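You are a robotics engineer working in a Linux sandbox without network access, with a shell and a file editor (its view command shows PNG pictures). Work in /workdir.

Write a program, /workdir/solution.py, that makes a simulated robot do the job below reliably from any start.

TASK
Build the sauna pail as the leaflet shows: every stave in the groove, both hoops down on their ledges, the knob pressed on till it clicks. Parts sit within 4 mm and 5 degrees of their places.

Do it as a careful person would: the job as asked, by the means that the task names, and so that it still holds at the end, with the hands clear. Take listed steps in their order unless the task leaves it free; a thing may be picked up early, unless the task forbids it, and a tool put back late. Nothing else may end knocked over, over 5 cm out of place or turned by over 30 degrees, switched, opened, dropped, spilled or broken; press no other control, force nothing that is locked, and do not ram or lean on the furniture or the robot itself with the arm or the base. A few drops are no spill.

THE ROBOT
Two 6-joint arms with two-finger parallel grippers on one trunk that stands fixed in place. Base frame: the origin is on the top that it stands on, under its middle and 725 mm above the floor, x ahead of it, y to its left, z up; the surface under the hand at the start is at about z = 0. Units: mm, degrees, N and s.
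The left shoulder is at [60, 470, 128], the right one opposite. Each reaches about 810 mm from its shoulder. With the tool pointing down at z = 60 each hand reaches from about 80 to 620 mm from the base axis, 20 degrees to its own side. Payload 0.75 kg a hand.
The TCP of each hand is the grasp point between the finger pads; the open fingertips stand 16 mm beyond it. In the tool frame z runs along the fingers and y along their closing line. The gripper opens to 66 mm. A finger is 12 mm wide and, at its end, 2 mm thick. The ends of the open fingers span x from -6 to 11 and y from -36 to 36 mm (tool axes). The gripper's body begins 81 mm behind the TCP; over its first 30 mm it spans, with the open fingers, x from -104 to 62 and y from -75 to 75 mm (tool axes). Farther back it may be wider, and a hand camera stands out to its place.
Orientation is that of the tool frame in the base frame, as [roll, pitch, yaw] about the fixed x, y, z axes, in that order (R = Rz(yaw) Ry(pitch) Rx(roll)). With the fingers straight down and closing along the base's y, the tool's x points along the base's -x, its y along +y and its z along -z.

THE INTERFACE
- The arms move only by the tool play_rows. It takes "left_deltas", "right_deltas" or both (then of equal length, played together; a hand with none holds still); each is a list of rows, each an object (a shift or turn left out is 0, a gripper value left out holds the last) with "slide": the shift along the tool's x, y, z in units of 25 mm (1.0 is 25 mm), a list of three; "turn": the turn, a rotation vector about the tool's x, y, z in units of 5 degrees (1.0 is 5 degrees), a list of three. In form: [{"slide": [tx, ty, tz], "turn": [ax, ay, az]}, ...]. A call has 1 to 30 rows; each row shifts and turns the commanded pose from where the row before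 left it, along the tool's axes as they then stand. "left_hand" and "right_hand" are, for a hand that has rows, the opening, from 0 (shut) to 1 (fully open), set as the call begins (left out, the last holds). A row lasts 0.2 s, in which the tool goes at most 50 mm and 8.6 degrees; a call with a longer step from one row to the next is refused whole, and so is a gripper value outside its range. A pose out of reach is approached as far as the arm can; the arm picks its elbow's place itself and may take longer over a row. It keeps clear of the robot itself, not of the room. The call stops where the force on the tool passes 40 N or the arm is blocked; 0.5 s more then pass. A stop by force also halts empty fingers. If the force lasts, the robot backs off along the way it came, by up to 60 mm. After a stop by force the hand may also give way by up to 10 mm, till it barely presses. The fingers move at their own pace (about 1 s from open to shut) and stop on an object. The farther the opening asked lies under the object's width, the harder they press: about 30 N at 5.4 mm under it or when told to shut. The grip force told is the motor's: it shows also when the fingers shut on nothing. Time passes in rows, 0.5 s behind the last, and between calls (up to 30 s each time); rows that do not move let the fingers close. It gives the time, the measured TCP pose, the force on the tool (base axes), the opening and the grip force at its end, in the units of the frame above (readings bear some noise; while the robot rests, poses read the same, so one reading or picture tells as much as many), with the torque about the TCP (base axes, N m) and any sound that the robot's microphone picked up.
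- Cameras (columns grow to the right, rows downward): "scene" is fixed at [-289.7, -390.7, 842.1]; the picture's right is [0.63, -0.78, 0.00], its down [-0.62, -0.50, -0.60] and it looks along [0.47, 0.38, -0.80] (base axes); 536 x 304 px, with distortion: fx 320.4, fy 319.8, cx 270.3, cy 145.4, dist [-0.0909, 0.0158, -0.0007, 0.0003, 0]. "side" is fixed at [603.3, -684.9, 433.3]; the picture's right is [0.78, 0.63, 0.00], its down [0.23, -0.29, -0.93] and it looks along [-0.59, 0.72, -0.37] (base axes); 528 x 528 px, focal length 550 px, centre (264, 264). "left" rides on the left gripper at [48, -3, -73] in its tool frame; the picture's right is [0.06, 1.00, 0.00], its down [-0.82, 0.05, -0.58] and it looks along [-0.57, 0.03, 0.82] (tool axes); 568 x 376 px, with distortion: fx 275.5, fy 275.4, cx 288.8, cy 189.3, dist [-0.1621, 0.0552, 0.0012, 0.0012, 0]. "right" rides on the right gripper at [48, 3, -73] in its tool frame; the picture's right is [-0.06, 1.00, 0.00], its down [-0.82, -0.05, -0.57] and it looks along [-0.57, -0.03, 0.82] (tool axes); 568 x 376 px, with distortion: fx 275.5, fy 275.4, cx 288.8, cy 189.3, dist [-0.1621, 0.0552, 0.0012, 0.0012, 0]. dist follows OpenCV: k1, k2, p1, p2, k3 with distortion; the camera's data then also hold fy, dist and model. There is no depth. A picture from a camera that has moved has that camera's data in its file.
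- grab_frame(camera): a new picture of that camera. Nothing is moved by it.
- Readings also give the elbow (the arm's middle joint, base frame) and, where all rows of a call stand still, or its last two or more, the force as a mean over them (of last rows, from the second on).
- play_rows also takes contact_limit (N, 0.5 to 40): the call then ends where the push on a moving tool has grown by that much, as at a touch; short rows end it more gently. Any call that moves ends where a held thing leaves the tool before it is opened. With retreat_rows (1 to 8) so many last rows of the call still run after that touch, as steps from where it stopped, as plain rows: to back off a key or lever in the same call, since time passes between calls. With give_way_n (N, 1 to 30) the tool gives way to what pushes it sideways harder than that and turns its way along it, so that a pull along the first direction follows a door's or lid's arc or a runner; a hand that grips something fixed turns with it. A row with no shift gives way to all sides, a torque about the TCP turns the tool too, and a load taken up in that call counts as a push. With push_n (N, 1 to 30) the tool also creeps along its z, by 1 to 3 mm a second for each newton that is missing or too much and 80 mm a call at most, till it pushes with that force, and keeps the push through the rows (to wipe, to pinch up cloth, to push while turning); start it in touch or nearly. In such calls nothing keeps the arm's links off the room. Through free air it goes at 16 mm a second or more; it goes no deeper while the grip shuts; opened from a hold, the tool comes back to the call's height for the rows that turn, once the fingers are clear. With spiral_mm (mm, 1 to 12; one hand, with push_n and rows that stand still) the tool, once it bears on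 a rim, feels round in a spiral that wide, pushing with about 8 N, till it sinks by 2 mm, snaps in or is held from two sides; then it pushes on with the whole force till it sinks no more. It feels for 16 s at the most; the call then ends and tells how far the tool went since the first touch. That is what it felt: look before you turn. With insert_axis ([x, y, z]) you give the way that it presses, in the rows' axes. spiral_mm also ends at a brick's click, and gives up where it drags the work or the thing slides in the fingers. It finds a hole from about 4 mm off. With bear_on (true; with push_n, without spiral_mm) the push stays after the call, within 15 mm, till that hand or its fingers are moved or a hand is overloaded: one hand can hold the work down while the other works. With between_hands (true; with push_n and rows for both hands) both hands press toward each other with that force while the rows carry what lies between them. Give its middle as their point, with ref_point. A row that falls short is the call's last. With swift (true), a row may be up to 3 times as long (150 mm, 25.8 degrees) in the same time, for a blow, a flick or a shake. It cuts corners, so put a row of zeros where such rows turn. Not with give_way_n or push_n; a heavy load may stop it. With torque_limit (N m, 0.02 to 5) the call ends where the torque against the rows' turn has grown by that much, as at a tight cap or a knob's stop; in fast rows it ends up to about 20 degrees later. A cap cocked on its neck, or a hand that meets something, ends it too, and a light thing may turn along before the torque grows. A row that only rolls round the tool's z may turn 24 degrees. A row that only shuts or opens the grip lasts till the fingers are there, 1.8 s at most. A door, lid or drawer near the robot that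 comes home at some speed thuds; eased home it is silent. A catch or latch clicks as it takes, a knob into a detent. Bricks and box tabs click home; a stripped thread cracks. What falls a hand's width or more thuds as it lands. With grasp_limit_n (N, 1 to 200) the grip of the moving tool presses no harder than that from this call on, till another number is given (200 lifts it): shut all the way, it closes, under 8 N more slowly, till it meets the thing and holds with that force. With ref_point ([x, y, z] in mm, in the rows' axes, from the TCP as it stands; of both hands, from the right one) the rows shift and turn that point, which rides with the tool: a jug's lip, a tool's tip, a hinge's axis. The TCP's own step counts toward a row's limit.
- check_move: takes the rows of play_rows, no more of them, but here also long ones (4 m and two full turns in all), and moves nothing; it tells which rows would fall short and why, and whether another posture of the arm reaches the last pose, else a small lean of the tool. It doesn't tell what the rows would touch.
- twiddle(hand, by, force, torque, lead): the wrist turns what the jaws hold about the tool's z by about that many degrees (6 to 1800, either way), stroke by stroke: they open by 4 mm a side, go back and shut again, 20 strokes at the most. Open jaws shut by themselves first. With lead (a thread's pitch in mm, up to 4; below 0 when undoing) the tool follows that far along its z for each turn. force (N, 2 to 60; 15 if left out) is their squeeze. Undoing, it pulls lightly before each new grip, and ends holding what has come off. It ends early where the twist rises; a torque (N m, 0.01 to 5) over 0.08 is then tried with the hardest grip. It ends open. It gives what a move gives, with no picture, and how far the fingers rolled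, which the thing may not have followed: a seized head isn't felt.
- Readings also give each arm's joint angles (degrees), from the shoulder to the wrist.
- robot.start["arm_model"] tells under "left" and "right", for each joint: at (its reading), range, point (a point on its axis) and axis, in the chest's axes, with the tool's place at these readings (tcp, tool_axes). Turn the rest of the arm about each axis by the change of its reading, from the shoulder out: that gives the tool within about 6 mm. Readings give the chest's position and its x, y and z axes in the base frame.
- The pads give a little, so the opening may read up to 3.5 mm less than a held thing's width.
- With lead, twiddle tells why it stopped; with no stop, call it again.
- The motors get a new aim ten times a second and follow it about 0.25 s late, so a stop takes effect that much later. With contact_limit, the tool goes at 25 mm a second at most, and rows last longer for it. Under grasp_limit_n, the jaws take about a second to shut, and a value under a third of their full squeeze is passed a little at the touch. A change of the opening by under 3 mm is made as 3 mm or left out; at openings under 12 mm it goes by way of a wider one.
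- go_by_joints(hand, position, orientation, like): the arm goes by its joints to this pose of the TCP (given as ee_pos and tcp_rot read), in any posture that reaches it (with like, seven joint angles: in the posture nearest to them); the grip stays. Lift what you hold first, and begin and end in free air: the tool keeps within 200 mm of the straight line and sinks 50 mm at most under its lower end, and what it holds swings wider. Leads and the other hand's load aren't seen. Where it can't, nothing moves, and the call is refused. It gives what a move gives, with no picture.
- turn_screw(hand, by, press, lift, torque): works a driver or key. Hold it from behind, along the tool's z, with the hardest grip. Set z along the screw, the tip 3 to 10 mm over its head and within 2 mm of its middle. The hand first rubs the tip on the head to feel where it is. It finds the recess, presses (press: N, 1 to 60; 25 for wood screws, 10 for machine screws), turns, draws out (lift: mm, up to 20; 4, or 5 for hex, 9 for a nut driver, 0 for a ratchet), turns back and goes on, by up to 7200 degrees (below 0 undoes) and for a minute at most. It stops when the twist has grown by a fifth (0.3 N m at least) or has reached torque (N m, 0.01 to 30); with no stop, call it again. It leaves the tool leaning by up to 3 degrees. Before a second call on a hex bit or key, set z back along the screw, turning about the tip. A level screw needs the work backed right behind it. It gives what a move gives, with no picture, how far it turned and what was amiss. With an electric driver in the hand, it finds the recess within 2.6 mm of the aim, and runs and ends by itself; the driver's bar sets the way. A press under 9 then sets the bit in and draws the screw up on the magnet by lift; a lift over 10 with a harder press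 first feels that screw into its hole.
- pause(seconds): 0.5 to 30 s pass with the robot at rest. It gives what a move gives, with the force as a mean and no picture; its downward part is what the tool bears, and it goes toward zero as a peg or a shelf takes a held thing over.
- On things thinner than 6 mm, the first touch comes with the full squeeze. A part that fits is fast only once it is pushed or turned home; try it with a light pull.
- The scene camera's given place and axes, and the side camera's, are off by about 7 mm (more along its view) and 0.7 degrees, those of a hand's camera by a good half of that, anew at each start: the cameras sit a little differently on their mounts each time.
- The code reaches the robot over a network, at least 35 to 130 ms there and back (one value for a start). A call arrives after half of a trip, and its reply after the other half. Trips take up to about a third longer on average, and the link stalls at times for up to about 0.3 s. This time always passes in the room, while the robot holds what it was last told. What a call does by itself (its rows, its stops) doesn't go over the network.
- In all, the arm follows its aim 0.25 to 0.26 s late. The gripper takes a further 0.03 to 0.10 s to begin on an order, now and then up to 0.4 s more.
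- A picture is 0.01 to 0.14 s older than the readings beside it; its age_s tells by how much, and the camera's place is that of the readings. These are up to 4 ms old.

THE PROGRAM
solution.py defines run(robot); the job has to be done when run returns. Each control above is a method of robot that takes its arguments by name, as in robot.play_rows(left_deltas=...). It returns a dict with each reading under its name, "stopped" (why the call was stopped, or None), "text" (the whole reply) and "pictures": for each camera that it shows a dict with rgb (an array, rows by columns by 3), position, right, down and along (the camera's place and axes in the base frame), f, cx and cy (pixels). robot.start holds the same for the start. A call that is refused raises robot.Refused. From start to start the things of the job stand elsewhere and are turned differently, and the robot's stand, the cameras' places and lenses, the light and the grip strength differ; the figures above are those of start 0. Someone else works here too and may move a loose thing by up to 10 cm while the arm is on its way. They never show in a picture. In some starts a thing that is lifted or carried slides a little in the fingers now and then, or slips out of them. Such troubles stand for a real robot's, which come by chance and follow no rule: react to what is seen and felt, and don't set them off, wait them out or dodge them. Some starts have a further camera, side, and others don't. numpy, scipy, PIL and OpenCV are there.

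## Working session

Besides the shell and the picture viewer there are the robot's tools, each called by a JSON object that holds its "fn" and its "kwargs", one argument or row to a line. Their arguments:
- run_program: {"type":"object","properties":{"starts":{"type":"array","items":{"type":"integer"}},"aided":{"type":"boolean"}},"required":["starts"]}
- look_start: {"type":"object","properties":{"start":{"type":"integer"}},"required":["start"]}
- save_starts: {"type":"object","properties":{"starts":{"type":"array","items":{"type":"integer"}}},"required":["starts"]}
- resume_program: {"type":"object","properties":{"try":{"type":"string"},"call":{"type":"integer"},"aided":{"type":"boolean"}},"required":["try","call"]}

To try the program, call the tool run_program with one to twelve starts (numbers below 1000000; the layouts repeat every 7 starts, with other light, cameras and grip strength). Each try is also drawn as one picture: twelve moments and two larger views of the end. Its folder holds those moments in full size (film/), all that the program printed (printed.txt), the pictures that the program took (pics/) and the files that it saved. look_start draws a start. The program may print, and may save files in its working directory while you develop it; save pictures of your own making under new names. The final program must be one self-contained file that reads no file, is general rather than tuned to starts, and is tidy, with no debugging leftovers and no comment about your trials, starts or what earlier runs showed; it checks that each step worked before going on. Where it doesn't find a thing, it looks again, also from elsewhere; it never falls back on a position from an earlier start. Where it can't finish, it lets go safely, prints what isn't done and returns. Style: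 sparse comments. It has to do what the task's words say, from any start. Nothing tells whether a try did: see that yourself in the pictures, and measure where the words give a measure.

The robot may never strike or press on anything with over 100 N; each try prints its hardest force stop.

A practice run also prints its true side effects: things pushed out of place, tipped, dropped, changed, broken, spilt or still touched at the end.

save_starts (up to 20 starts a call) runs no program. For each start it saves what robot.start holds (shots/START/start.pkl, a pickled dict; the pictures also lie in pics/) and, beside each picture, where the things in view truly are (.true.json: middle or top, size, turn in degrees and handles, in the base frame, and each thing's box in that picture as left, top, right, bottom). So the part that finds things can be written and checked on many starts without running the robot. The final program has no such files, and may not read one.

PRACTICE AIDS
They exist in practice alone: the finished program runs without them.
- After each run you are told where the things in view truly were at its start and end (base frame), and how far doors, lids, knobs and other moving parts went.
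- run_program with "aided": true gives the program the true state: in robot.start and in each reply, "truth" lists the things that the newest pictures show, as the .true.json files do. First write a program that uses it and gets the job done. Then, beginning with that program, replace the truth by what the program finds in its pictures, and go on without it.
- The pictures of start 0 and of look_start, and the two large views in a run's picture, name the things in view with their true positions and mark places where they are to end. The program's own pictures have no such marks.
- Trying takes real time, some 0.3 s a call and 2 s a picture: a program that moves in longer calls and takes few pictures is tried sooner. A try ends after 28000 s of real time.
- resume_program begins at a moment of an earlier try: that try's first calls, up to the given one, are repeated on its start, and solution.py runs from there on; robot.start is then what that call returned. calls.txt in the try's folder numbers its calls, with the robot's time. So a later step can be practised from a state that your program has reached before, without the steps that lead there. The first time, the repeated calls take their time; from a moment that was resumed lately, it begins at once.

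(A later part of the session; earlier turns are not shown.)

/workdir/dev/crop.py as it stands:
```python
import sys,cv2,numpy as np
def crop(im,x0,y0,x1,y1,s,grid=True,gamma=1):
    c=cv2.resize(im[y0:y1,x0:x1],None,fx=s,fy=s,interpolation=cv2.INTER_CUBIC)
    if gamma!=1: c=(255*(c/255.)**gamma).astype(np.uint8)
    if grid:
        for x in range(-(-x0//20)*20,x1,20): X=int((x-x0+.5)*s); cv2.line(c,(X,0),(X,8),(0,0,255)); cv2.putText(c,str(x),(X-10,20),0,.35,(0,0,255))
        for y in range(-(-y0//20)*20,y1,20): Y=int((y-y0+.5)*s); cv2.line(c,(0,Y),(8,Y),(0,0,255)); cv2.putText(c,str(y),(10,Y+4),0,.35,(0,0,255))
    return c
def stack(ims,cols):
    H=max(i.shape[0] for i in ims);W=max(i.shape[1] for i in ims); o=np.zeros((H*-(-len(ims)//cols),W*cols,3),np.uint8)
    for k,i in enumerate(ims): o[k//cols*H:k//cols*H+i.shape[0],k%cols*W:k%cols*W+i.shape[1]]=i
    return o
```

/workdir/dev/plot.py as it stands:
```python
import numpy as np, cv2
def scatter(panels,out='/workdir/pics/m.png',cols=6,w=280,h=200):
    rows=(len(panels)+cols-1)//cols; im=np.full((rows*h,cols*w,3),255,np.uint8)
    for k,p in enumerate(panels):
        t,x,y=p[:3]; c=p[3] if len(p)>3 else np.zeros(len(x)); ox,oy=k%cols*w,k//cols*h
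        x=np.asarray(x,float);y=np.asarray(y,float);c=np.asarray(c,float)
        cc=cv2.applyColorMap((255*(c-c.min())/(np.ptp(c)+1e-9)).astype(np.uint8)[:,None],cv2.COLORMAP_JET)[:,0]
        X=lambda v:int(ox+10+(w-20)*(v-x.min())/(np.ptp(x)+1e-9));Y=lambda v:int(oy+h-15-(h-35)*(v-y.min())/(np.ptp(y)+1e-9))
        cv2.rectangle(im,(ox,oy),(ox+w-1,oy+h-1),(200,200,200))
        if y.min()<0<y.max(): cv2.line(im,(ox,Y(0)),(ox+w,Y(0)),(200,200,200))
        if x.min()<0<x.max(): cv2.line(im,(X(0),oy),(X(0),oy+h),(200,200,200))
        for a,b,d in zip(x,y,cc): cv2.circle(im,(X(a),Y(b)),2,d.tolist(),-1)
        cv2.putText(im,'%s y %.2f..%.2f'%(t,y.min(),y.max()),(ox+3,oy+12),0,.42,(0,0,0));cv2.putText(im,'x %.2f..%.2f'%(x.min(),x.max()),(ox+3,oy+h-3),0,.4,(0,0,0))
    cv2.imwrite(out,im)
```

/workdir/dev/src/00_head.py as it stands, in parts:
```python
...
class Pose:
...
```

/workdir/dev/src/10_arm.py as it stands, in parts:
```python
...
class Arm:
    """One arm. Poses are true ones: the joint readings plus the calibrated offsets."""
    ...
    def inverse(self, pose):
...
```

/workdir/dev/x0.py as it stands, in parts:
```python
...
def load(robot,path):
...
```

```bash
cd /workdir; cat dev/src/50_cell.py; cat dev/x0.py dev/x5.py dev/b.sh dev/build.py
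```

```text
# ---------------------------------------------------------------- the job

SLOT_RADIUS = 75.1
FOOT = vec(8, 0, 0)  # the middle of a stave's foot
CARRY_Z = 155.  # a foot at this height passes over every plain stave


def leaning(towards, tilt, yaw):
    """The tool's axes: turned by yaw from straight down, then with the wrist tipped toward a bearing."""
    return rot_of(tilt * heading(towards + 90)) @ rot_z(yaw) @ DOWN


def stave_grip(shape, side, tilt):
    """The tool in a stave's frame, pinching its faces, with camera and wrist toward one side of it."""
    x, z = (5, 122) if shape is STAVE else (PEG_X, 160)
    return Pose((x, side * tilt * .12, z), leaning(90 * side, tilt, 90 * side - 180))


def at_height(pose, z):
    return pose.shifted((z - pose.p[2]) * UP)


def level(pose, z):
    return standing(*pose.p[:2], z, bearing(pose.R[:, 0]))


class Job:
    def __init__(self, robot):
        self.robot = robot
        self.left, self.right = self.arms = Arm(robot, 'left'), Arm(robot, 'right')
        self.pail = None
        self.racked = {arm: [] for arm in self.arms}  # shape and pose of each stave still to be taken
        self.placed = {}  # slot: shape and pose in the pail's frame

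    def scene(self):
        picture = self.robot.grab_frame(camera='scene')['pictures']['scene']
        LOG.append(dict(kind='scene', pic=picture)); note('   scene', len(LOG) - 1)  #DBG
        return View(picture)

    def park(self, arm):
        goal = Pose((250, 400 * arm.side, 310), DOWN)
        arm.line(arm.within_reach(at_height(arm.pose, max(arm.pose.p[2], 250)), goal.p), goal, step=35, opening=FULL_OPEN)

    def vantage(self, arm, target, axes, distance, above=12.):
        """The tool's pose from which its camera sees the target, so many degrees above the picture's middle."""
        camera = axes @ arm.mount.R
        return Pose(target - distance * camera @ rot_x(above)[:, 2], camera) @ arm.mount.inv()

    def standing_staves(self):
        return [(shape, self.pail @ pose) for shape, pose in self.placed.values()] + sum(self.racked.values(), [])

    # ------------------------------------------------------------ getting ready

    def calibrate(self):
        for arm in self.arms:
            arm.jump(arm.pose.shifted(30 * UP))
            self.park(arm)
        middle, score = spot_disc(self.scene(), vec(190, 0, RIM_Z), 220)
        note('scene disc', middle, score)  #DBG
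        sightings = []
        for arm in self.arms:
            views, own = [], []
            for towards, tilt, yaw in ((20, 22, 0), (70, 30, 45), (60, 25, 100), (20, 28, 60), (-10, 32, 5),
                                       (10, 30, -45), (45, 22, -90), (75, 30, -30)):
                goals = (self.vantage(arm, middle, leaning(towards * arm.side, t, yaw * arm.side), 275, 14)
                         for t in (tilt, tilt + 7, tilt + 14))
                goal = next((goal for goal in goals if arm.slack(goal) > 0 and goal.p[2] > 170), None)
                if goal:
                    if not views:
                        arm.line(at_height(goal, 280), step=35)
                    arm.line(goal, step=30, rest=2)
                    views.append(arm.look())
            arm.mount = fit_mount(arm, views) or arm.mount
            arm.line(arm.within_reach(at_height(arm.pose, 270), arm.shoulder + (250, 0, 0)), step=30)
            self.park(arm)
            for view in views:
                view.pose = arm.forward(view.q) @ arm.mount
                fit = fit_disc(view, middle, 110, (30, 30, 20, 6, 6, 15))
                note('  disc', (fit.share, fit.count) if fit else None)  #DBG
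                if fit:
                    own.append((arm, view.q, view.pose.inv() @ fit.pose))
            arm.offsets = calibrate(own)[1][arm][:6]
            sightings += own
        pail, corrections, _ = calibrate(sightings)
        self.pail = standing(*pail.p, wrap(bearing(pail.R[:, 0]), 30))
        for arm in self.arms:
            arm.offsets, arm.mount = corrections[arm][:6], arm.mount.nudged(corrections[arm][6:])

    def find_rack(self, arm):
        middle = vec(250, 0, RACK_Z + STAVE_HEIGHT) + vec(0, 190 if arm is self.left else -290, 0)
        for shift, yaw in ((0, 0), (0, 60), (60, -30), (-60, 20)):
            target = middle + (0, shift, 0)
            goal = self.vantage(arm, target, leaning(30 * arm.side, 10, yaw * arm.side), 230, 18)
            arm.line(arm.within_reach(goal, arm.shoulder + (200, 0, 0)), step=30, rest=2)
            fit = fit_rack(arm.look(), arm is self.left, target, 120)
            if fit:
                rack = level(fit.pose, RACK_Z)
                self.racked[arm] = [(shape, rack @ pose) for shape, pose in rack_layout(arm is self.left)]
                return
        raise Trouble(f'the {arm.name} rack was not found')

    def slot(self, k):
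        return Pose(R=rot_z(30 * k)) @ Pose((SLOT_RADIUS, 0, FLOOR_Z - RIM_Z))

    def see_pail(self, view, held=()):
        """Brings the pail's pose up to date from a close view."""
        disc = DISC.only(lambda p: ~np.isin(np.round(np.arctan2(p[:, 1], p[:, 0]) * 6 / np.pi) % 12, list(self.placed)))
        others = [*self.standing_staves(), *held]
        guess = level(self.pail, RIM_Z)
        fit = Fit(view, [disc, RING], guess, (3, 3, 1.5, .4, .4, 1.5), others, reaches=(6, 4, 2.5, 1.5))
        note('   pail', fit.share, fit.count, fit.pose.p, turn_of(fit.pose.R), '+-', fit.doubt())  #DBG
        if fit.share > .6 and fit.count > 25:
            self.pail = fit.pose
            return True
        return False

    def move_pail(self):
        """Draws the empty pail a little away from the trunk, so that the arms reach every slot."""
        start, arm = self.pail, self.right
        yaw = bearing(start.R[:, 0])
        turn = min(15 - yaw, 24)
        goal = standing(start.p[0] + np.clip(250 - start.p[0], 0, 41), start.p[1] + turn / 3, RIM_Z, yaw + turn)
        for _ in range(3):
            grip = Pose(R=rot_z(-25 - bearing(self.pail.R[:, 0]))) @ Pose((93.1, 0, 5), leaning(0, 0, 90))
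            above = (level(self.pail, RIM_Z) @ grip).shifted(150 * UP)
            arm.line(above, step=30, opening=40, rest=2)
            self.see_pail(arm.look())
            shift, turn = level(self.pail, RIM_Z).gap(goal)
            note('drag', shift, turn)  #DBG
            if shift < 6 and turn < 3:
                break
            pail = level(self.pail, RIM_Z)
            arm.line((pail @ grip).shifted(35 * UP), opening=14)
            arm.lower(pail @ grip, vec(0, 0, 12), (20, 14, 0))
            note('width', arm.grip(0))  #DBG
            arm.line(goal @ grip, step=5, rest=2)
            self.pail = arm.pose @ grip.inv()
            arm.grip(14)
            arm.line(arm.pose.shifted(30 * UP), step=10)
        arm.line(at_height(arm.pose, 250), step=30)
        self.park(arm)

    # ------------------------------------------------------------ staves

    def plan_stave(self, arm, k):
        """Which stave to take for a slot, and how to hold it."""
        shape, slot = HANDLE if k == 0 else STAVE, level(self.pail, RIM_Z) @ self.slot(k)
        options = []
        for side, tilt in itertools.product((1, -1), range(0, 37, 2)):
            if k in (1, 2, 10, 11) and side != arm.side or k in (1, 11) and tilt < 12:
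                continue  # the hand has to lean away from the handle
            grip = stave_grip(shape, side, tilt)
            slack = min(arm.slack(slot @ Pose(shift) @ grip) for shift in ((0, 0, 0), (15, 0, 50), (0, 0, 70)))
            for item in self.racked[arm]:
                if item[0] is shape:
                    both = min(slack, *(arm.slack((item[1] @ grip).shifted(z * UP)) for z in (0, 145)))
                    waist = arm.joints_for(item[1] @ grip)[0]
                    cost = abs(tilt - 10) + 8 * ((k + side) % 12 in self.placed) + 20 * max(2.5 - both, 0) - side * waist / 20
                    options.append((cost, both, item, grip, side, tilt))
        cost, slack, item, grip, side, tilt = min(options, key=lambda option: option[0])
        note('== slot', k, arm.name, 'side', side, 'tilt', tilt, 'slack', slack, item[1].p)  #DBG
        return item, grip

    def take_stave(self, arm, item, grip):
        shape, pose = item
        others = [other for other in self.standing_staves() if other is not item]
        clear = 32 if shape is STAVE else 60
        above = (pose @ grip).shifted(clear * UP)
        arm.line(at_height(above, max(above.p[2], 235)), above, step=30, opening=36, rest=2)
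        fit = Fit(arm.look(), [shape], pose, (3, 3, 2, .7, .7, 3), others, above=35, reaches=(10, 6, 3, 1.5))
        note('   rack stave', fit.share, fit.count, (pose.inv() @ fit.pose).p, turn_of(pose.R.T @ fit.pose.R))  #DBG
        if fit.share < .5:
            raise Trouble('the stave is not in its place')
        arm.lower(fit.pose @ grip, vec(0, 0, 8), (10, 5, 0))
        held = arm.pose.inv() @ fit.pose
        held = held.shifted((grip.inv()(grip.p) - held(grip.p)) * (0, 1, 0))
        width = arm.grip(0)
        note('   width', width)  #DBG
        self.racked[arm].remove(item)
        arm.line(arm.pose.shifted(22 * UP), step=6)
        arm.line(at_height(fit.pose, CARRY_Z) @ grip, rest=2)
        return self.in_hand(arm, arm.look(), shape, held)

    def in_hand(self, arm, view, shape, held):
        """Where the stave sits in the fingers now."""
        pivot = Pose((0, 0, 115))
        fit = Fit(view, [Shape.joined([(shape, pivot.inv())])], arm.pose @ held @ pivot, (1, 2, 2, 2, 1, 1), reaches=(6, 4, 2.5, 1.5))
        now = arm.pose.inv() @ fit.pose @ pivot.inv()
        note('   in hand', fit.share, fit.count, (held.inv() @ now).p, turn_of(held.R.T @ now.R), '+-', fit.doubt((0, 0, -115)))  #DBG
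        return now

    def see_neighbours(self, view, k, held):
        """How far along the groove the stave should stand from its slot's middle."""
        aside = {}
        for side in (1, -1):
            j = (k + side) % 12
            if j in self.placed:
                self.see_placed(view, j, held)
                aside[side] = (self.slot(j).inv() @ self.placed[j][1])(vec(5, 0, 60))[1]
        note('   aside', aside)  #DBG
        if len(aside) == 2:
            return (aside[1] + aside[-1]) / 2
        return sum(side * min(side * value, 0) for side, value in aside.items())

    def see_placed(self, view, k, held=()):
        shape, pose = self.placed[k]
        others = [(s, self.pail @ p) for j, (s, p) in self.placed.items() if j != k] + list(held)
        fit = Fit(view, [shape], self.pail @ pose, (.5, 1, 1, .3, .5, .5), others, above=RIM_Z + 3)
        now = self.slot(k).inv() @ self.pail.inv() @ fit.pose
        note('   placed', k, fit.share, fit.count, now.p, turn_of(now.R))  #DBG
        if fit.share > .5 and fit.count > 15:
            self.placed[k] = shape, self.pail.inv() @ fit.pose
            return True
        return False

    def set_stave(self, arm, k, shape, held):
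        def tool(out, aside, height):
            """With the foot so far out from the slot, along it and above the rim."""
            return self.pail @ self.slot(k) @ Pose((out, aside, RIM_Z - FLOOR_Z + height)) @ held.inv()

        home = arm.pose.p
        arm.line(arm.within_reach(tool(18, 0, CARRY_Z - RIM_Z), home), step=25)
        for attempt in range(5):
            arm.line(tool(15, 0, 22), step=15, rest=2)
            view = arm.look()
            held = self.in_hand(arm, view, shape, held)
            blocking = [(shape, arm.pose @ held)]
            self.see_pail(view, blocking)
            aside = self.see_neighbours(view, k, blocking)
            out = .5 + (0, 0, .6, -.6, 1.2)[attempt]
            arm.line(tool(out + 4, aside, 16), step=8)
            rim, foot = tool(out, aside, 0), held(FOOT)
            arm.lower(rim, foot, (11, 7, 4, 1.5))
            note('   at rim', (self.pail @ self.slot(k)).inv()(arm.pose(foot)) - FOOT - (0, 0, 24))  #DBG
            view = arm.look(); self.see_pail(view, [(shape, arm.pose @ self.in_hand(arm, view, shape, held))]); note('   at rim', (self.pail @ self.slot(k)).inv()(arm.pose(foot)) - FOOT - (0, 0, 24))  #DBG
            arm.inch(rim.shifted(1.5 * UP), foot, -6 * UP, .3)
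            if rim.p[2] - arm.pose.p[2] < 3:
                arm.inch(arm.pose, foot, -3 * UP)
            note('   depth', rim.p[2] - arm.pose.p[2], (self.pail @ self.slot(k)).inv()(arm.pose(foot)) - FOOT)  #DBG
            if rim.p[2] - arm.pose.p[2] > 3:
                break
            arm.line(tool(out, aside, 12), step=8)
        else:
            raise Trouble(f'the stave for slot {k} does not enter the groove')
        seated = tool(0, aside, 1.5 + FLOOR_Z - RIM_Z)
        for share in (.5, 1):
            depth = arm.pose(foot)[2] - seated(foot)[2]
            arm.inch(seated.shifted(depth * UP), foot, -share * depth * UP)
        view = arm.look()
        held = self.in_hand(arm, view, shape, held)
        note('   seated', (self.pail @ self.slot(k)).inv()(arm.pose(held(FOOT))) - FOOT)  #DBG
        arm.grip(28)
        self.placed[k] = shape, self.slot(k) @ Pose((0, aside, 0))
        arm.line(arm.pose.shifted((45 if shape is STAVE else 65) * UP), step=12, rest=2)
        view = arm.look()
        self.see_pail(view)
        self.see_placed(view, k)
        arm.line(arm.within_reach(at_height(arm.pose, 240), home), step=25)

    def stave(self, arm, k):
        item, grip = self.plan_stave(arm, k)
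        self.set_stave(arm, k, item[0], self.take_stave(arm, item, grip))

def things(robot,name):
    t=robot.start['truth']; t=t['things'] if isinstance(t,dict) else t
    return [x for x in t if x['name']==name]

def save(J,tag):
    P=lambda p:(p.p,p.R); nm=lambda s:'h' if s is HANDLE else 's'
    d=dict(pail=P(J.pail),placed={k:(nm(s),P(p)) for k,(s,p) in J.placed.items()},racked={a.name:[(nm(s),P(p)) for s,p in v] for a,v in J.racked.items()},
      arms={a.name:dict(off=a.offsets,mount=P(a.mount),smount=P(a.stated_mount),cmd=P(a.command),opening=a.opening,reply={k:v for k,v in a.reply.items() if k not in('pictures','truth')}) for a in J.arms},calls=CALLS[0],
      start={k:v for k,v in J.robot.start.items() if k!='truth'})
    pickle.dump(d,open('state_%s.pkl'%tag,'wb')); note('saved',tag,'call',CALLS[0])

def load(robot,path):
    d=pickle.load(open(path,'rb')); sh=lambda n:HANDLE if n=='h' else STAVE
    class R0: start=d['start']
    J=Job(R0()); J.robot=robot; CALLS[0]=d['calls']
    for a in J.arms:
        e=d['arms'][a.name]; a.robot=robot; a.offsets=e['off']; a.mount=Pose(*e['mount']); a.command=Pose(*e['cmd']); a.opening=e['opening']; a.read(e['reply'])
        J.racked[a]=[(sh(n),Pose(*p)) for n,p in d['racked'][a.name]]
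    J.pail=Pose(*d['pail']); J.placed={k:(sh(n),Pose(*p)) for k,(n,p) in d['placed'].items()}
    return J

def run(robot):
    J=Job(robot); J.calibrate(); L,R=J.arms; save(J,'cal')
    J.find_rack(R); J.move_pail(); J.find_rack(L); save(J,'ready')
    for k in (0,1,2,3,4,5): J.stave(L,k); save(J,k)
    J.park(L)
    for k in (6,7,11,10,8,9): J.stave(R,k); save(J,k)
    J.park(R); save(J,'staves')
#!/bin/sh
cd /workdir; python3 dev/build.py dev/x0.py "$@"
import sys,glob,re
final='final' in sys.argv
extra=[a for a in sys.argv[1:] if a.endswith('.py')]
files=[f for f in sorted(glob.glob('/workdir/dev/src/*.py')) if not (extra and f.endswith('90_run.py'))]
s=''.join(open(f).read() for f in files)
open('/workdir/dev/lib.py','w').write(s)
s+=''.join(open(f).read() for f in extra)
if final:
    s=''.join(l for l in s.splitlines(True) if not l.rstrip().endswith('#DBG'))
    s=re.sub(r'\n{4,}','\n\n\n',s)
else:
    s+='''

_run = run
def run(robot):
    import traceback
    class Counted:
        def __getattr__(self, k):
            a = getattr(robot, k)
            if k in ('start', 'Refused'): return a
            def f(**kw):
                r = a(**kw); CALLS[0] += 1
                if 'truth' in r: LOG.append(dict(kind='truth', truth=r['truth']))
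                heard = [l for l in r['text'].split('\\n') if 'sound' in l or 'heard' in l]
                if heard: note('   ~~', heard)
                return r
            return f
    try:
        _run(Counted())
    except Exception:
        traceback.print_exc(); note(traceback.format_exc())
    finally:
        pickle.dump(LOG, open('log.pkl', 'wb')); open('notes.txt', 'w').write('\\n'.join(NOTES) + '\\n')
'''
open('/workdir/solution.py','w').write(s)
```

```bash
cd /workdir; cat dev/off.py dev/sh.py; ls runs runs/018_start1; wc runs/018_start1/notes.txt
```

```text
import sys,pickle; sys.path.insert(0,'/workdir/dev')
from lib import *
import lib
from crop import stack
from plot import scatter
class Fake:
    def __init__(s,n): s.start=pickle.load(open('/workdir/shots/%d/start.pkl'%n,'rb'))
    def grab_frame(s,camera): return {'pictures':{camera:s.next}}
def flush(): print('\n'.join(NOTES)); NOTES.clear()
def draw(view,fits=(),pts=(),s=2,box=None,gamma=1,text=None):
    im=cv2.resize(view.rgb,None,fx=s,fy=s,interpolation=cv2.INTER_CUBIC).clip(0,255); im=(255*(im/255)**gamma).astype(np.uint8)[...,::-1].copy()
    dot=lambda u,c:cv2.circle(im,tuple(((u+.5)*s-.5).round().astype(int).tolist()),1,c,-1)
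    for f in fits:
        for o in f.outlines:
            if o.view.rgb is not view.rgb: continue
            for u,m,w in zip(view.project(f.pose(o.points)),o.misses(f.pose),o.weight): dot(u,(255,0,0) if w<.15 else (0,255,0) if abs(m)<.8 else (0,0,255))
    for P in pts:
        for u in view.project(P):
            if view.inside(u,-1): dot(u,(255,0,255))
    if box is not None: im=im[int(box[1]*s):int(box[3]*s),int(box[0]*s):int(box[2]*s)].copy()
    if text: cv2.putText(im,text,(3,12),0,.45,(0,255,255))
    return im
def show(ims,cols): cv2.imwrite('/workdir/pics/m.png',stack(ims,cols))
def view_of(e):
    v=View(e['pic'])
    if 'pose' in e:
        v.pose=Pose(*e['pose']); v.tool=v.pose@Pose(*e['mount']).inv(); v.q=e['q']
        v.fingers=[(FINGERS[s],v.tool@Pose((0,s*e['width']/2,0))) for s in (1,-1)]
    return v
from off import *
import argparse,glob
a=argparse.ArgumentParser(); a.add_argument('run'); a.add_argument('n',nargs='+',type=int); a.add_argument('-s',type=float,default=1); a.add_argument('-c',type=int,default=3); a.add_argument('-b',type=int,nargs=4); a.add_argument('-p',action='store_true'); a.add_argument('-g',type=float,default=1); a=a.parse_args()
L=pickle.load(open(glob.glob('/workdir/runs/%s*'%a.run)[0]+'/log.pkl','rb')); ims=[]
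for n in a.n:
    im=cv2.resize(np.asarray(L[n]['pic']['rgb']),None,fx=a.s,fy=a.s,interpolation=cv2.INTER_CUBIC)[...,::-1]; im=(255*(im/255)**a.g).astype(np.uint8).copy()
    for f in L:
        if f['kind']=='fit' and f['n']==n and not a.p:
            for u,m,w in zip(f['uv'],f['miss'],f['weight']): cv2.circle(im,tuple(((u+.5)*a.s-.5).round().astype(int).tolist()),1 if a.s>1.4 else 0,(255,0,0) if w<.15 else (0,255,0) if abs(m)<.8 else (0,0,255),-1)
    if a.b: b=[int(x*a.s) for x in a.b]; im=im[b[1]:b[3],b[0]:b[2]].copy()
    cv2.putText(im,str(n),(3,14),0,.5,(0,255,255)); ims.append(im)
show(ims,min(a.c,len(ims)))
runs:
002_start3
003_start0
004_start0
004_start2
005_start0
005_start13
006_start3
007_start0
007_start13
008_start0
009_start0
010_start0
011_start0
012_start0
013_start1
014_start1
015_start1
016_start1
017_start1
018_start1

runs/018_start1:
calls.txt
film
film.png
log.pkl
notes.txt
pics
printed.txt
solution.py
state_0.pkl
state_1.pkl
state_10.pkl
state_11.pkl
state_2.pkl
state_3.pkl
state_4.pkl
state_5.pkl
state_6.pkl
state_7.pkl
state_8.pkl
state_9.pkl
state_cal.pkl
state_ready.pkl
state_staves.pkl
  505  4747 26257 runs/018_start1/notes.txt
```

View /workdir/start0/pics/000_scene.png

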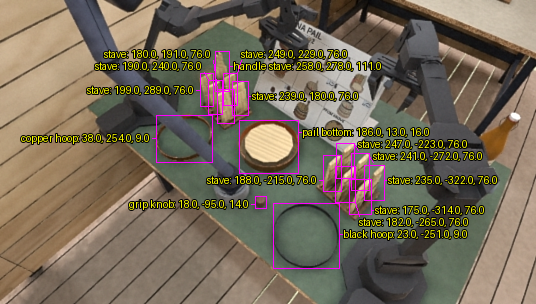

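```bash
cd /workdir; awk '/== slot 4/,/== slot 11/' runs/018_start1/notes.txt | cut -c1-150
```

```text
== slot 4 left side -1 tilt 10 slack 3.73 [261.2  253.13  12.  ]
   pic 387 left call 165
   rack stave 0.87 102 [0.3  0.42 0.16] [ 0.34 -0.28 -0.24]
     inch [-0. -0. -5.] -> [-0.74 -0.41  0.37] [ 0.2  -0.18  0.47]
     inch [-0. -0. -5.] -> [-0.64 -0.15 -0.14] [ 0.24 -0.2   0.44]
   width 9.00
   pic 402 left call 172
   in hand 0.69 86 [-0.13  0.02  2.25] [0.14 0.11 0.  ] +- [0.15 0.26 0.7 ]
   pic 409 left call 175
   in hand 0.82 102 [-0.05 -0.06 -0.37] [ 0.03 -0.1   0.73] +- [0.11 0.26 0.32]
   pail 0.94 116 [243.53 -25.36  32.33] [-0.3   0.01 16.74] +- [0.28 0.45 0.35]
   placed 3 0.59 39 [ 0.43  1.67 -0.17] [ 0.01 -0.39 -0.1 ]
   aside {-1: np.float64(1.643654836742224)}
     inch [-0. -0. -4.] -> [ 1.35 -1.23  1.28] [ 0.23 -0.11  0.31]
     inch [-0. -0. -3.] -> [ 2.35 -4.51  3.64] [-0.35 -0.3   0.42]
     inch [-0.  -0.  -2.5] -> [ 1.39 -1.49 -3.07] [-0.01 -0.27  0.29]
   at rim [-1.53  1.77 -1.58]
   pic 424 left call 181
   in hand 0.45 57 [ 1.36 -2.82 -0.05] [-1.67 -0.66  0.06] +- [0.15 0.57 0.31]
   pail 0.85 86 [243.2  -26.09  32.09] [ 0.01 -0.31 16.88] +- [0.29 0.26 0.28]
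   at rim [-0.04  0.07 -1.35]
     inch [-0. -0. -6.] -> [ 0.78 -1.41 -0.58] [-0.09 -0.27  0.35]
   depth 5.07 [-0.76  1.19 19.1 ]
     inch [-0.  -0.  -8.8] -> [ 0.3  -0.68  2.37] [-0.67 -0.12  0.23]
     inch [ -0.    -0.   -11.17] -> [ 0.56 -0.41  1.15] [-0.79 -0.25  0.25]
   pic 434 left call 185
   in hand 0.44 55 [ 1.1  -3.69 -0.04] [-2.19 -0.53  0.36] +- [0.14 0.52 0.3 ]
   seated [ 1.31 -2.87  2.46]
   pic 441 left call 188
   pail 0.89 95 [243.16 -25.92  32.09] [-0.06 -0.27 16.84] +- [0.3  0.27 0.32]
   placed 4 0.75 56 [ 0.21  0.92 -1.01] [ 0.2  -0.23 -0.01]
saved 4 call 189
== slot 5 left side -1 tilt 34 slack 2.80 [305.81 189.02  12.  ]
   pic 449 left call 191
   rack stave 0.52 43 [ 1.42 -2.01  1.64] [-0.01 -0.37 -0.35]
     inch [-0. -0. -5.] -> [-0.    0.22  0.27] [ 0.07 -0.06  0.36]
     inch [-0. -0. -5.] -> [ 0.28 -0.46  0.3 ] [ 0.01 -0.1   0.31]
   width 9.00
   pic 464 left call 198
   in hand 0.44 42 [-0.28  6.12  0.33] [ 2.19  0.31 -0.71] +- [0.16 0.84 0.22]
   pic 471 left call 201
   in hand 0.52 47 [-0.35 -9.23 -2.49] [-4.34 -0.02  1.64] +- [0.2  1.33 0.75]
   pail 0.79 69 [242.21 -25.57  31.96] [ 0.23 -0.21 16.94] +- [0.28 0.84 0.63]
   placed 4 0.58 14 [ 0.15  0.12 -1.27] [ 0.27 -0.05  0.06]
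   aside {-1: np.float64(0.7057652857994974)}
     inch [-0. -0. -4.] -> [ 0.15 -1.2   1.94] [-0.1  -0.02  0.22]
     inch [-0. -0. -3.] -> [ 0.84 -3.35  4.55] [-0.65  0.03  0.45]
     inch [-0.  -0.  -2.5] -> [ 1.59 -6.13  6.89] [-1.4   0.05  0.87]
   at rim [-2.44  6.27  8.41]
   pic 486 left call 207
   in hand 0.28 27 [0.64 6.07 0.5 ] [ 1.8  -0.21 -1.36] +- [0.35 1.48 0.45]
   pail 0.74 54 [242.61 -26.02  31.23] [ 0.35 -0.44 17.11] +- [0.5  1.11 0.86]
   at rim [-1.28  4.51  8.89]
     inch [-0. -0. -6.] -> [ 3.12 -8.64 12.75] [-2.47 -0.14  1.2 ]
     inch [-0. -0. -3.] -> [ 1.   -1.37  2.72] [-0.41 -0.18  0.13]
   depth -7.62 [-5.29  8.88 32.99]
   pic 498 left call 212
   in hand 0.54 47 [ 3.28 -5.73 -0.65] [-2.35 -1.71  0.45] +- [0.26 1.22 0.8 ]
   pail 0.86 68 [242.72 -25.77  31.64] [ 0.22 -0.14 17.08] +- [0.36 0.83 0.69]
   placed 4 0.60 12 [ 0.28 -0.09 -1.93] [ 0.35  0.02 -0.01]
   aside {-1: np.float64(0.7057652857994974)}
     inch [-0. -0. -4.] -> [ 0.54 -0.31  0.27] [ 0.02 -0.25 -0.1 ]
     inch [-0. -0. -3.] -> [ 0.57 -1.03  1.46] [-0.1  -0.25  0.23]
     inch [-0.  -0.  -2.5] -> [ 0.27 -2.7   3.22] [-0.48  0.04  0.74]
   at rim [-0.37  3.26  4.73]
   pic 513 left call 218
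   in hand 0.53 46 [-1.26 -2.63 -1.17] [-1.3  0.5  1. ] +- [0.23 1.28 0.61]
   pail 0.76 50 [242.85 -26.14  31.51] [ 0.32 -0.33 17.09] +- [0.58 1.19 0.93]
   at rim [0.7  1.96 4.99]
     inch [-0. -0. -6.] -> [ 0.89 -5.81  8.88] [-1.34  0.11  0.88]
     inch [-0. -0. -3.] -> [ 0.71 -1.41  2.55] [-0.41 -0.04  0.16]
   depth -3.75 [-2.48  6.99 28.3 ]
   pic 525 left call 223
   in hand 0.57 50 [-0.77 -1.81 -0.65] [-0.53  0.36  1.11] +- [0.21 1.34 0.54]
   pail 0.78 52 [242.08 -24.87  31.75] [ 0.25 -0.35 16.64] +- [0.41 0.92 0.78]
   placed 4 0.71 10 [ 0.21 -0.3  -1.95] [ 0.4  -0.15 -0.02]
   aside {-1: np.float64(0.7057652857994974)}
     inch [-0. -0. -4.] -> [-0.37  0.12  0.52] [ 0.01 -0.01 -0.19]
     inch [-0. -0. -3.] -> [ 0.25 -2.12  3.5 ] [-0.55  0.2   0.22]
     inch [-0.  -0.  -2.5] -> [ 1.18 -4.36  5.77] [-1.14  0.22  0.5 ]
   at rim [-1.09  4.63  7.29]
   pic 540 left call 229
   in hand 0.53 47 [ 2.06 -1.2  -0.3 ] [ 0.47 -1.07  0.12] +- [0.22 0.96 0.26]
   pail 0.68 44 [243.11 -26.66  30.81] [ 0.74 -0.25 16.58] +- [0.55 1.27 1.  ]
   at rim [0.79 1.96 7.43]
     inch [-0. -0. -6.] -> [ 2.01  1.59 -3.51] [-0.14 -0.18  0.06]
   depth 8.01 [ 0.92 -2.63 16.48]
     inch [-0.   -0.   -7.51] -> [-0.34  2.64 -0.87] [-0.36 -0.15  0.32]
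     inch [-0.   -0.   -6.64] -> [ 0.18 -0.35  4.91] [-0.89 -0.11  0.65]
   pic 550 left call 233
   in hand 0.75 59 [ 1.22 -2.81 -5.27] [-2.37 -0.51 -0.81] +- [0.2  1.12 0.29]
   seated [ 1.27 -2.74  0.9 ]
   pic 557 left call 236
   pail 0.77 53 [242.2  -24.88  31.82] [ 0.33 -0.26 16.58] +- [0.44 1.07 0.91]
   placed 5 0.93 41 [ 0.21 -0.32 -1.46] [ 0.14 -0.36 -0.49]
saved 5 call 237
== slot 6 right side 1 tilt 12 slack 2.91 [ 261.59 -225.41   12.  ]
   pic 569 right call 241
   rack stave 0.75 72 [-1.13  0.53 -0.34] [-0.12 -0.05 -0.04]
     inch [-0. -0. -5.] -> [-0.2  -0.31  0.16] [ 0.25 -0.17  0.64]
     inch [-0. -0. -5.] -> [ 0.02 -0.64  0.03] [ 0.2  -0.08  0.72]
   width 8.70
   pic 584 right call 248
   in hand 0.80 99 [-0.37 -1.16  1.83] [-0.38  0.33  0.15] +- [0.13 0.28 0.36]
   pic 591 right call 251
   in hand 0.82 103 [-0.01 -0.    0.04] [-0.14  0.   -0.22] +- [0.12 0.23 0.36]
   pail 1.00 13 [243.31 -24.68  32.59] [ 0.01 -0.11 16.56] +- [0.69 0.57 1.19]
   placed 5 1.00 23 [-0.25 -0.85 -1.47] [ 0.14 -0.4  -0.33]
   aside {-1: np.float64(-1.02980872366136)}
     inch [-0. -0. -4.] -> [1.18 1.95 2.22] [ 0.24 -0.12  0.02]
     inch [-0. -0. -3.] -> [1.55 3.88 3.14] [ 0.66 -0.2  -0.07]
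     inch [-0.  -0.  -2.5] -> [ 0.52  1.22 -0.49] [ 0.4  -0.11  0.07]
   at rim [-0.35 -1.02  1.  ]
   pic 606 right call 257
   in hand 0.80 98 [ 0.05 -0.13 -0.11] [ 0.03 -0.03 -0.16] +- [0.12 0.23 0.38]
   pail 1.00 20 [243.53 -24.79  32.12] [ 0.06 -0.16 16.53] +- [0.18 0.46 0.57]
   at rim [-1.17  0.12  0.75]
     inch [-0. -0. -6.] -> [0.57 1.27 1.16] [ 0.57 -0.16  0.16]
   depth 3.35 [-0.39 -1.03 20.65]
     inch [-0.   -0.   -9.58] -> [-0.16  0.8   1.47] [ 0.75 -0.22  0.38]
     inch [ -0.    -0.   -11.05] -> [-0.31 -0.1   0.15] [ 0.74 -0.16  0.55]
   pic 616 right call 261
   in hand 0.73 90 [ 0.09 -0.19 -0.22] [ 0.07 -0.07 -0.18] +- [0.13 0.24 0.37]
   seated [-0.68  0.52  1.3 ]
   pic 623 right call 264
   pail 0.88 14 [243.77 -24.87  32.3 ] [-0.01 -0.02 16.23] +- [0.22 0.52 0.73]
   placed 6 0.75 85 [-0.45  1.48  0.24] [-0.06 -0.43  0.34]
saved 6 call 265
== slot 7 right side 1 tilt 10 slack 9.71 [ 259.5  -275.36   12.  ]
   pic 631 right call 267
   rack stave 0.61 61 [-2.61 -1.21 -0.98] [-0.78  0.75 -0.39]
     inch [-0. -0. -5.] -> [-0.22  0.34 -0.13] [ 0.16 -0.46  0.23]
     inch [-0. -0. -5.] -> [0.52 0.72 0.61] [ 0.17 -0.47  0.29]
   width 9.00
   pic 646 right call 274
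   in hand 0.78 100 [1.74 1.64 1.34] [ 1.01 -0.8   0.03] +- [0.11 0.27 0.37]
   pic 653 right call 277
   in hand 0.86 109 [-0.39 -0.22 -0.69] [0.42 0.12 0.06] +- [0.1  0.24 0.34]
   pail 1.00 4 [242.33 -24.31  32.03] [-0.   -0.   16.68] +- [2.61 1.56 1.49]
   placed 6 1.00 26 [-0.91  1.16  0.24] [-0.06 -0.51  0.18]
   aside {-1: np.float64(1.2372431141368878)}
     inch [-0. -0. -4.] -> [ 0.45 -0.07 -0.  ] [-0.33  0.11  0.02]
     inch [-0. -0. -3.] -> [2.02 3.15 2.27] [ 0.12 -0.12 -0.07]
     inch [-0.  -0.  -2.5] -> [1.97 3.58 2.16] [ 0.28 -0.14 -0.13]
   at rim [-3.48  0.2   3.63]
   pic 668 right call 283
   in hand 0.77 99 [-0.18  0.01  0.02] [-0.02  0.13  0.01] +- [0.1  0.27 0.36]
   pail 1.00 13 [243.59 -24.71  31.83] [ 0.02  0.   16.79] +- [0.56 0.73 1.46]
   at rim [-4.24  1.71  3.39]
     inch [-0. -0. -6.] -> [1.19 5.88 5.2 ] [ 0.85 -0.04  0.1 ]
     inch [-0. -0. -3.] -> [0.28 1.19 3.03] [ 0.38 -0.11 -0.04]
   depth -0.69 [-5.65 -2.56 24.67]
   pic 680 right call 288
   in hand 0.83 107 [0.42 2.24 0.27] [ 1.08 -0.22 -0.37] +- [0.1  0.24 0.34]
   pail 1.00 4 [242.28 -24.54  32.02] [-0.    0.   16.55] +- [2.61 1.56 1.49]
   placed 6 1.00 28 [-1.11  0.96  0.24] [-0.07 -0.39  0.24]
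   aside {-1: np.float64(1.0530390379337191)}
     inch [-0. -0. -4.] -> [ 1.24 -0.1   0.43] [-0.33 -0.11  0.25]
     inch [-0. -0. -3.] -> [1.76 3.37 2.98] [ 0.18 -0.33  0.24]
     inch [-0.  -0.  -2.5] -> [1.2  3.49 1.83] [ 0.33 -0.33  0.14]
   at rim [-2.89 -0.48  3.31]
   pic 695 right call 294
   in hand 0.83 105 [-0.25  0.01 -0.  ] [-0.01  0.16  0.07] +- [0.09 0.25 0.34]
   pail 1.00 11 [243.39 -24.12  31.93] [ 0.01 -0.   16.81] +- [0.57 0.8  1.46]
   at rim [-4.18  0.79  3.05]
     inch [-0. -0. -6.] -> [0.27 5.05 5.43] [ 0.87 -0.21  0.3 ]
     inch [-0. -0. -3.] -> [-0.04  0.94  2.89] [ 0.4  -0.11 -0.09]
   depth -0.78 [-4.02 -2.9  24.77]
   pic 707 right call 299
   in hand 0.84 110 [0.04 2.22 0.27] [ 1.08 -0.01 -0.11] +- [0.1  0.23 0.33]
   pail 1.00 3 [242.28 -24.53  32.02] [-0.    0.   16.39] +- [2.61 1.59 1.49]
   placed 6 1.00 32 [-1.26  0.78  0.24] [-0.07 -0.34  0.33]
   aside {-1: np.float64(0.8874185205510939)}
     inch [-0. -0. -4.] -> [0.23 2.89 1.76] [-0.04 -0.45  0.12]
     inch [-0. -0. -3.] -> [0.55 4.83 3.06] [ 0.35 -0.48  0.14]
     inch [-0.  -0.  -2.5] -> [-0.74  1.38 -0.26] [ 0.06 -0.23  0.25]
   at rim [ 0.6  -0.6   1.24]
   pic 722 right call 305
   in hand 0.84 107 [-0.43 -0.18 -0.09] [-0.04  0.24  0.06] +- [0.09 0.24 0.33]
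   pail 1.00 8 [243.76 -25.09  31.8 ] [ 0.02 -0.01 16.87] +- [0.69 0.89 1.46]
   at rim [0.01 1.08 0.72]
     inch [-0. -0. -6.] -> [-0.99  1.68  1.04] [ 0.29 -0.23  0.26]
   depth 3.45 [ 0.59 -0.98 20.53]
     inch [-0.   -0.   -9.52] -> [-1.87  0.38  1.71] [ 0.38 -0.23  0.43]
     inch [ -0.    -0.   -11.23] -> [-1.55  0.21 -0.06] [ 0.47 -0.19  0.56]
   pic 732 right call 309
   in hand 0.75 97 [-0.33 -0.12 -0.09] [-0.03  0.2   0.11] +- [0.1  0.28 0.33]
   seated [-0.46  0.83  1.18]
   pic 739 right call 312
   pail 1.00 7 [243.71 -24.93  31.86] [ 0.01 -0.01 16.73] +- [0.67 0.97 1.47]
   placed 7 0.83 94 [-0.4  0.8 -0.8] [-0.09 -0.39 -0.15]
saved 7 call 313
== slot 11 right side -1 tilt 12 slack 20.60 [ 317.35 -327.84   12.  ]
```

```bash
cd /workdir/dev; cat > d1.py <<'EOF'
from off import *
L=pickle.load(open('/workdir/runs/018_start1/log.pkl','rb'))
class R0: start=pickle.load(open('/workdir/runs/018_start1/state_cal.pkl','rb'))['start']
A={n:Arm(R0,n) for n in ('left','right')}
for a,b in ((409,436),(471,500),(591,618),(653,682)):
    for i in range(a,b):
        e=L[i]
        if e['kind']=='move':
            arm=A[e['h']]; qc=arm.inverse(Pose(*e['cmd'])); r=e['rep']
            print(i,e['q'],'dev',e['q']-qc,'F',r[e['h']+'_force'],r[e['h']+'_ee_pos'])
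    print()
EOF
python3 d1.py; python3 sh.py 018 409 424 486 668 -c 2 -s 1.3
```

```text
414 [ 71.71  15.55  81.88   4.99  77.09 -66.05] dev [ 0.17  0.26  0.66 -0.3   0.09  0.45] F [-6.4, 17.4, -6.1] [186.4, 33.2, 164.1]
416 [ 71.59  16.41  81.47   5.02  77.06 -66.18] dev [ 0.29  0.28  0.54 -0.32  0.58  0.65] F [-5.3, 15.0, -4.1] [188.0, 31.2, 159.5]
418 [ 71.48  16.83  81.41   5.03  76.42 -66.3 ] dev [ 0.19  0.32  0.25 -0.33  0.55  0.6 ] F [-4.5, 10.2, -1.2] [189.7, 28.9, 156.7]
420 [ 71.5   16.86  81.53   5.05  75.66 -66.29] dev [-0.09  0.43 -0.45 -0.28  0.55  0.38] F [2.1, -2.6, 5.8] [190.2, 26.8, 156.1]
422 [ 71.54  16.88  83.25   5.03  74.27 -66.6 ] dev [-0.1   0.81 -0.08 -0.32  0.16  0.11] F [3.0, -6.6, 4.5] [189.3, 29.2, 146.9]
428 [ 71.6   16.86  83.96   5.08  73.49 -66.61] dev [-0.08  0.65 -0.15 -0.3   0.31  0.16] F [2.8, -4.4, 5.3] [188.6, 29.5, 143.4]
430 [ 71.7   16.9   85.17   5.1   72.   -66.71] dev [-0.02  0.39 -0.22 -0.32  0.38  0.17] F [1.5, -2.3, 5.0] [187.8, 29.5, 137.0]
432 [ 71.72  17.12  86.8    5.11  70.   -66.98] dev [-0.    0.2  -0.17 -0.38  0.36  0.1 ] F [0.8, -1.4, 6.0] [187.6, 30.1, 127.0]

476 [ 71.37   6.61 100.11  22.92  45.1  -49.3 ] dev [ 0.11  0.1  -0.03 -0.38  0.4   0.3 ] F [0.0, -2.2, 6.8] [160.6, -1.1, 167.4]
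478 [ 71.     7.18 100.38  23.53  44.5  -50.19] dev [ 0.27  0.02  0.12 -0.41  0.26  0.53] F [-0.3, -0.4, 6.2] [163.2, -1.8, 162.3]
480 [ 70.98   7.43 100.6   23.91  43.73 -50.5 ] dev [ 0.18 -0.12  0.05 -0.27  0.13  0.54] F [0.7, -1.0, 9.3] [163.9, -3.3, 160.2]
482 [ 70.88   7.43 100.92  24.52  42.99 -50.99] dev [ 0.1  -0.25 -0.27 -0.    0.07  0.53] F [2.5, -3.7, 12.5] [164.5, -4.2, 159.7]
484 [ 70.83   7.33 101.4   25.2   41.91 -51.4 ] dev [ 0.07 -0.32 -0.78  0.22 -0.13  0.74] F [5.0, -10.4, 17.0] [165.0, -5.3, 159.5]
490 [ 70.7    6.98 102.37  26.24  40.37 -52.47] dev [-0.04 -0.93 -1.08  0.51 -0.3   0.69] F [5.6, -10.3, 21.2] [165.8, -5.5, 159.2]
492 [ 70.68   6.92 102.68  26.55  39.71 -52.85] dev [-0.05 -1.2  -1.1   0.53 -0.48  0.67] F [5.0, -9.0, 22.7] [166.3, -6.0, 158.9]
494 [ 71.18   7.41 100.2   22.67  44.48 -49.4 ] dev [-0.09  0.1   0.88 -0.43 -0.07  0.26] F [-3.9, 13.3, -4.5] [163.8, -2.2, 160.8]
496 [ 73.01   5.71 100.52  20.91  45.2  -46.19] dev [-0.06  2.28 -0.12 -0.59  0.23  0.45] F [5.1, -13.8, -1.6] [150.4, 0.7, 170.2]

596 [ 71.86   7.76  92.46  10.88  69.68 -30.43] dev [ 0.13 -0.03  1.11 -0.12  0.11  0.2 ] F [-5.5, -14.7, -3.0] [160.3, -50.0, 170.6]
598 [ 71.31   8.38  92.42  11.03  69.07 -31.18] dev [ 0.07 -0.01  0.92 -0.08  0.18  0.04] F [-3.6, -11.6, -2.0] [164.8, -48.3, 166.6]
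600 [ 71.35   8.69  92.38  11.01  68.38 -31.2 ] dev [-0.13 -0.01  0.53 -0.11  0.18 -0.08] F [-1.3, -4.3, 1.9] [165.7, -45.7, 164.9]
602 [ 71.35   8.7   92.83  11.08  67.49 -31.21] dev [-0.16  0.06  0.1  -0.09  0.11  0.04] F [1.8, 3.2, 6.6] [166.0, -44.7, 162.8]
604 [ 71.36   8.7   93.99  11.16  66.62 -31.46] dev [-0.16  0.29  0.16 -0.09  0.1  -0.04] F [1.9, 4.2, 5.9] [165.2, -46.7, 156.7]
610 [ 71.35   8.74  94.82  11.23  65.6  -31.72] dev [-0.05  0.11  0.15 -0.13  0.09  0.07] F [1.2, 3.5, 5.3] [165.3, -47.0, 152.3]
612 [ 71.35   8.92  96.2   11.38  63.9  -32.19] dev [-0.03 -0.06  0.11 -0.16  0.11  0.  ] F [0.5, 2.3, 5.4] [165.2, -47.5, 144.2]
614 [ 71.27   9.37  97.74  11.61  61.97 -32.76] dev [-0.08 -0.1   0.16 -0.14  0.14 -0.08] F [1.2, 3.0, 6.6] [165.4, -48.3, 133.3]

658 [ 64.97   5.1   95.53  14.4   74.27 -67.39] dev [ 0.11  0.07  0.87 -0.2   0.26  0.2 ] F [-7.5, -13.8, -3.7] [185.7, -87.6, 173.1]
660 [ 64.76   5.92  95.41  14.5   73.68 -67.79] dev [ 0.11  0.01  0.97 -0.14  0.31  0.13] F [-5.8, -12.6, -3.3] [188.3, -85.1, 168.2]
662 [ 64.77   6.5   95.32  14.53  73.19 -67.85] dev [ 0.04  0.11  0.82 -0.15  0.35  0.14] F [-6.5, -13.5, -3.0] [189.3, -82.8, 164.8]
664 [ 64.77   6.67  95.27  14.53  72.56 -67.87] dev [-0.12  0.19  0.3  -0.17  0.29  0.11] F [-1.6, -5.1, 2.0] [190.5, -80.6, 164.1]
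666 [ 64.78   6.68  95.77  14.6   71.89 -67.94] dev [-0.16  0.41 -0.16 -0.16  0.37  0.2 ] F [2.1, 3.8, 5.7] [190.5, -80.5, 161.5]
672 [ 64.74   6.69  96.42  15.03  70.83 -68.5 ] dev [-0.02  0.35 -0.71  0.14  0.48  0.15] F [4.6, 9.9, 16.3] [190.1, -79.4, 158.6]
674 [ 64.73   6.51  96.69  15.12  70.35 -68.58] dev [-0.03  0.04 -0.86  0.17  0.54  0.22] F [4.7, 10.1, 18.9] [190.2, -79.0, 158.6]
676 [ 64.91   6.04  95.49  14.34  73.29 -67.37] dev [-0.05  2.08  1.15 -0.09 -0.58  0.16] F [0.4, -0.1, -9.6] [188.3, -84.0, 167.0]
678 [ 65.79   3.31  96.56  14.35  74.6  -66.25] dev [-0.1   2.08 -0.09 -0.15 -0.22  0.13] F [7.7, 15.7, 1.5] [177.4, -92.3, 179.7]
```

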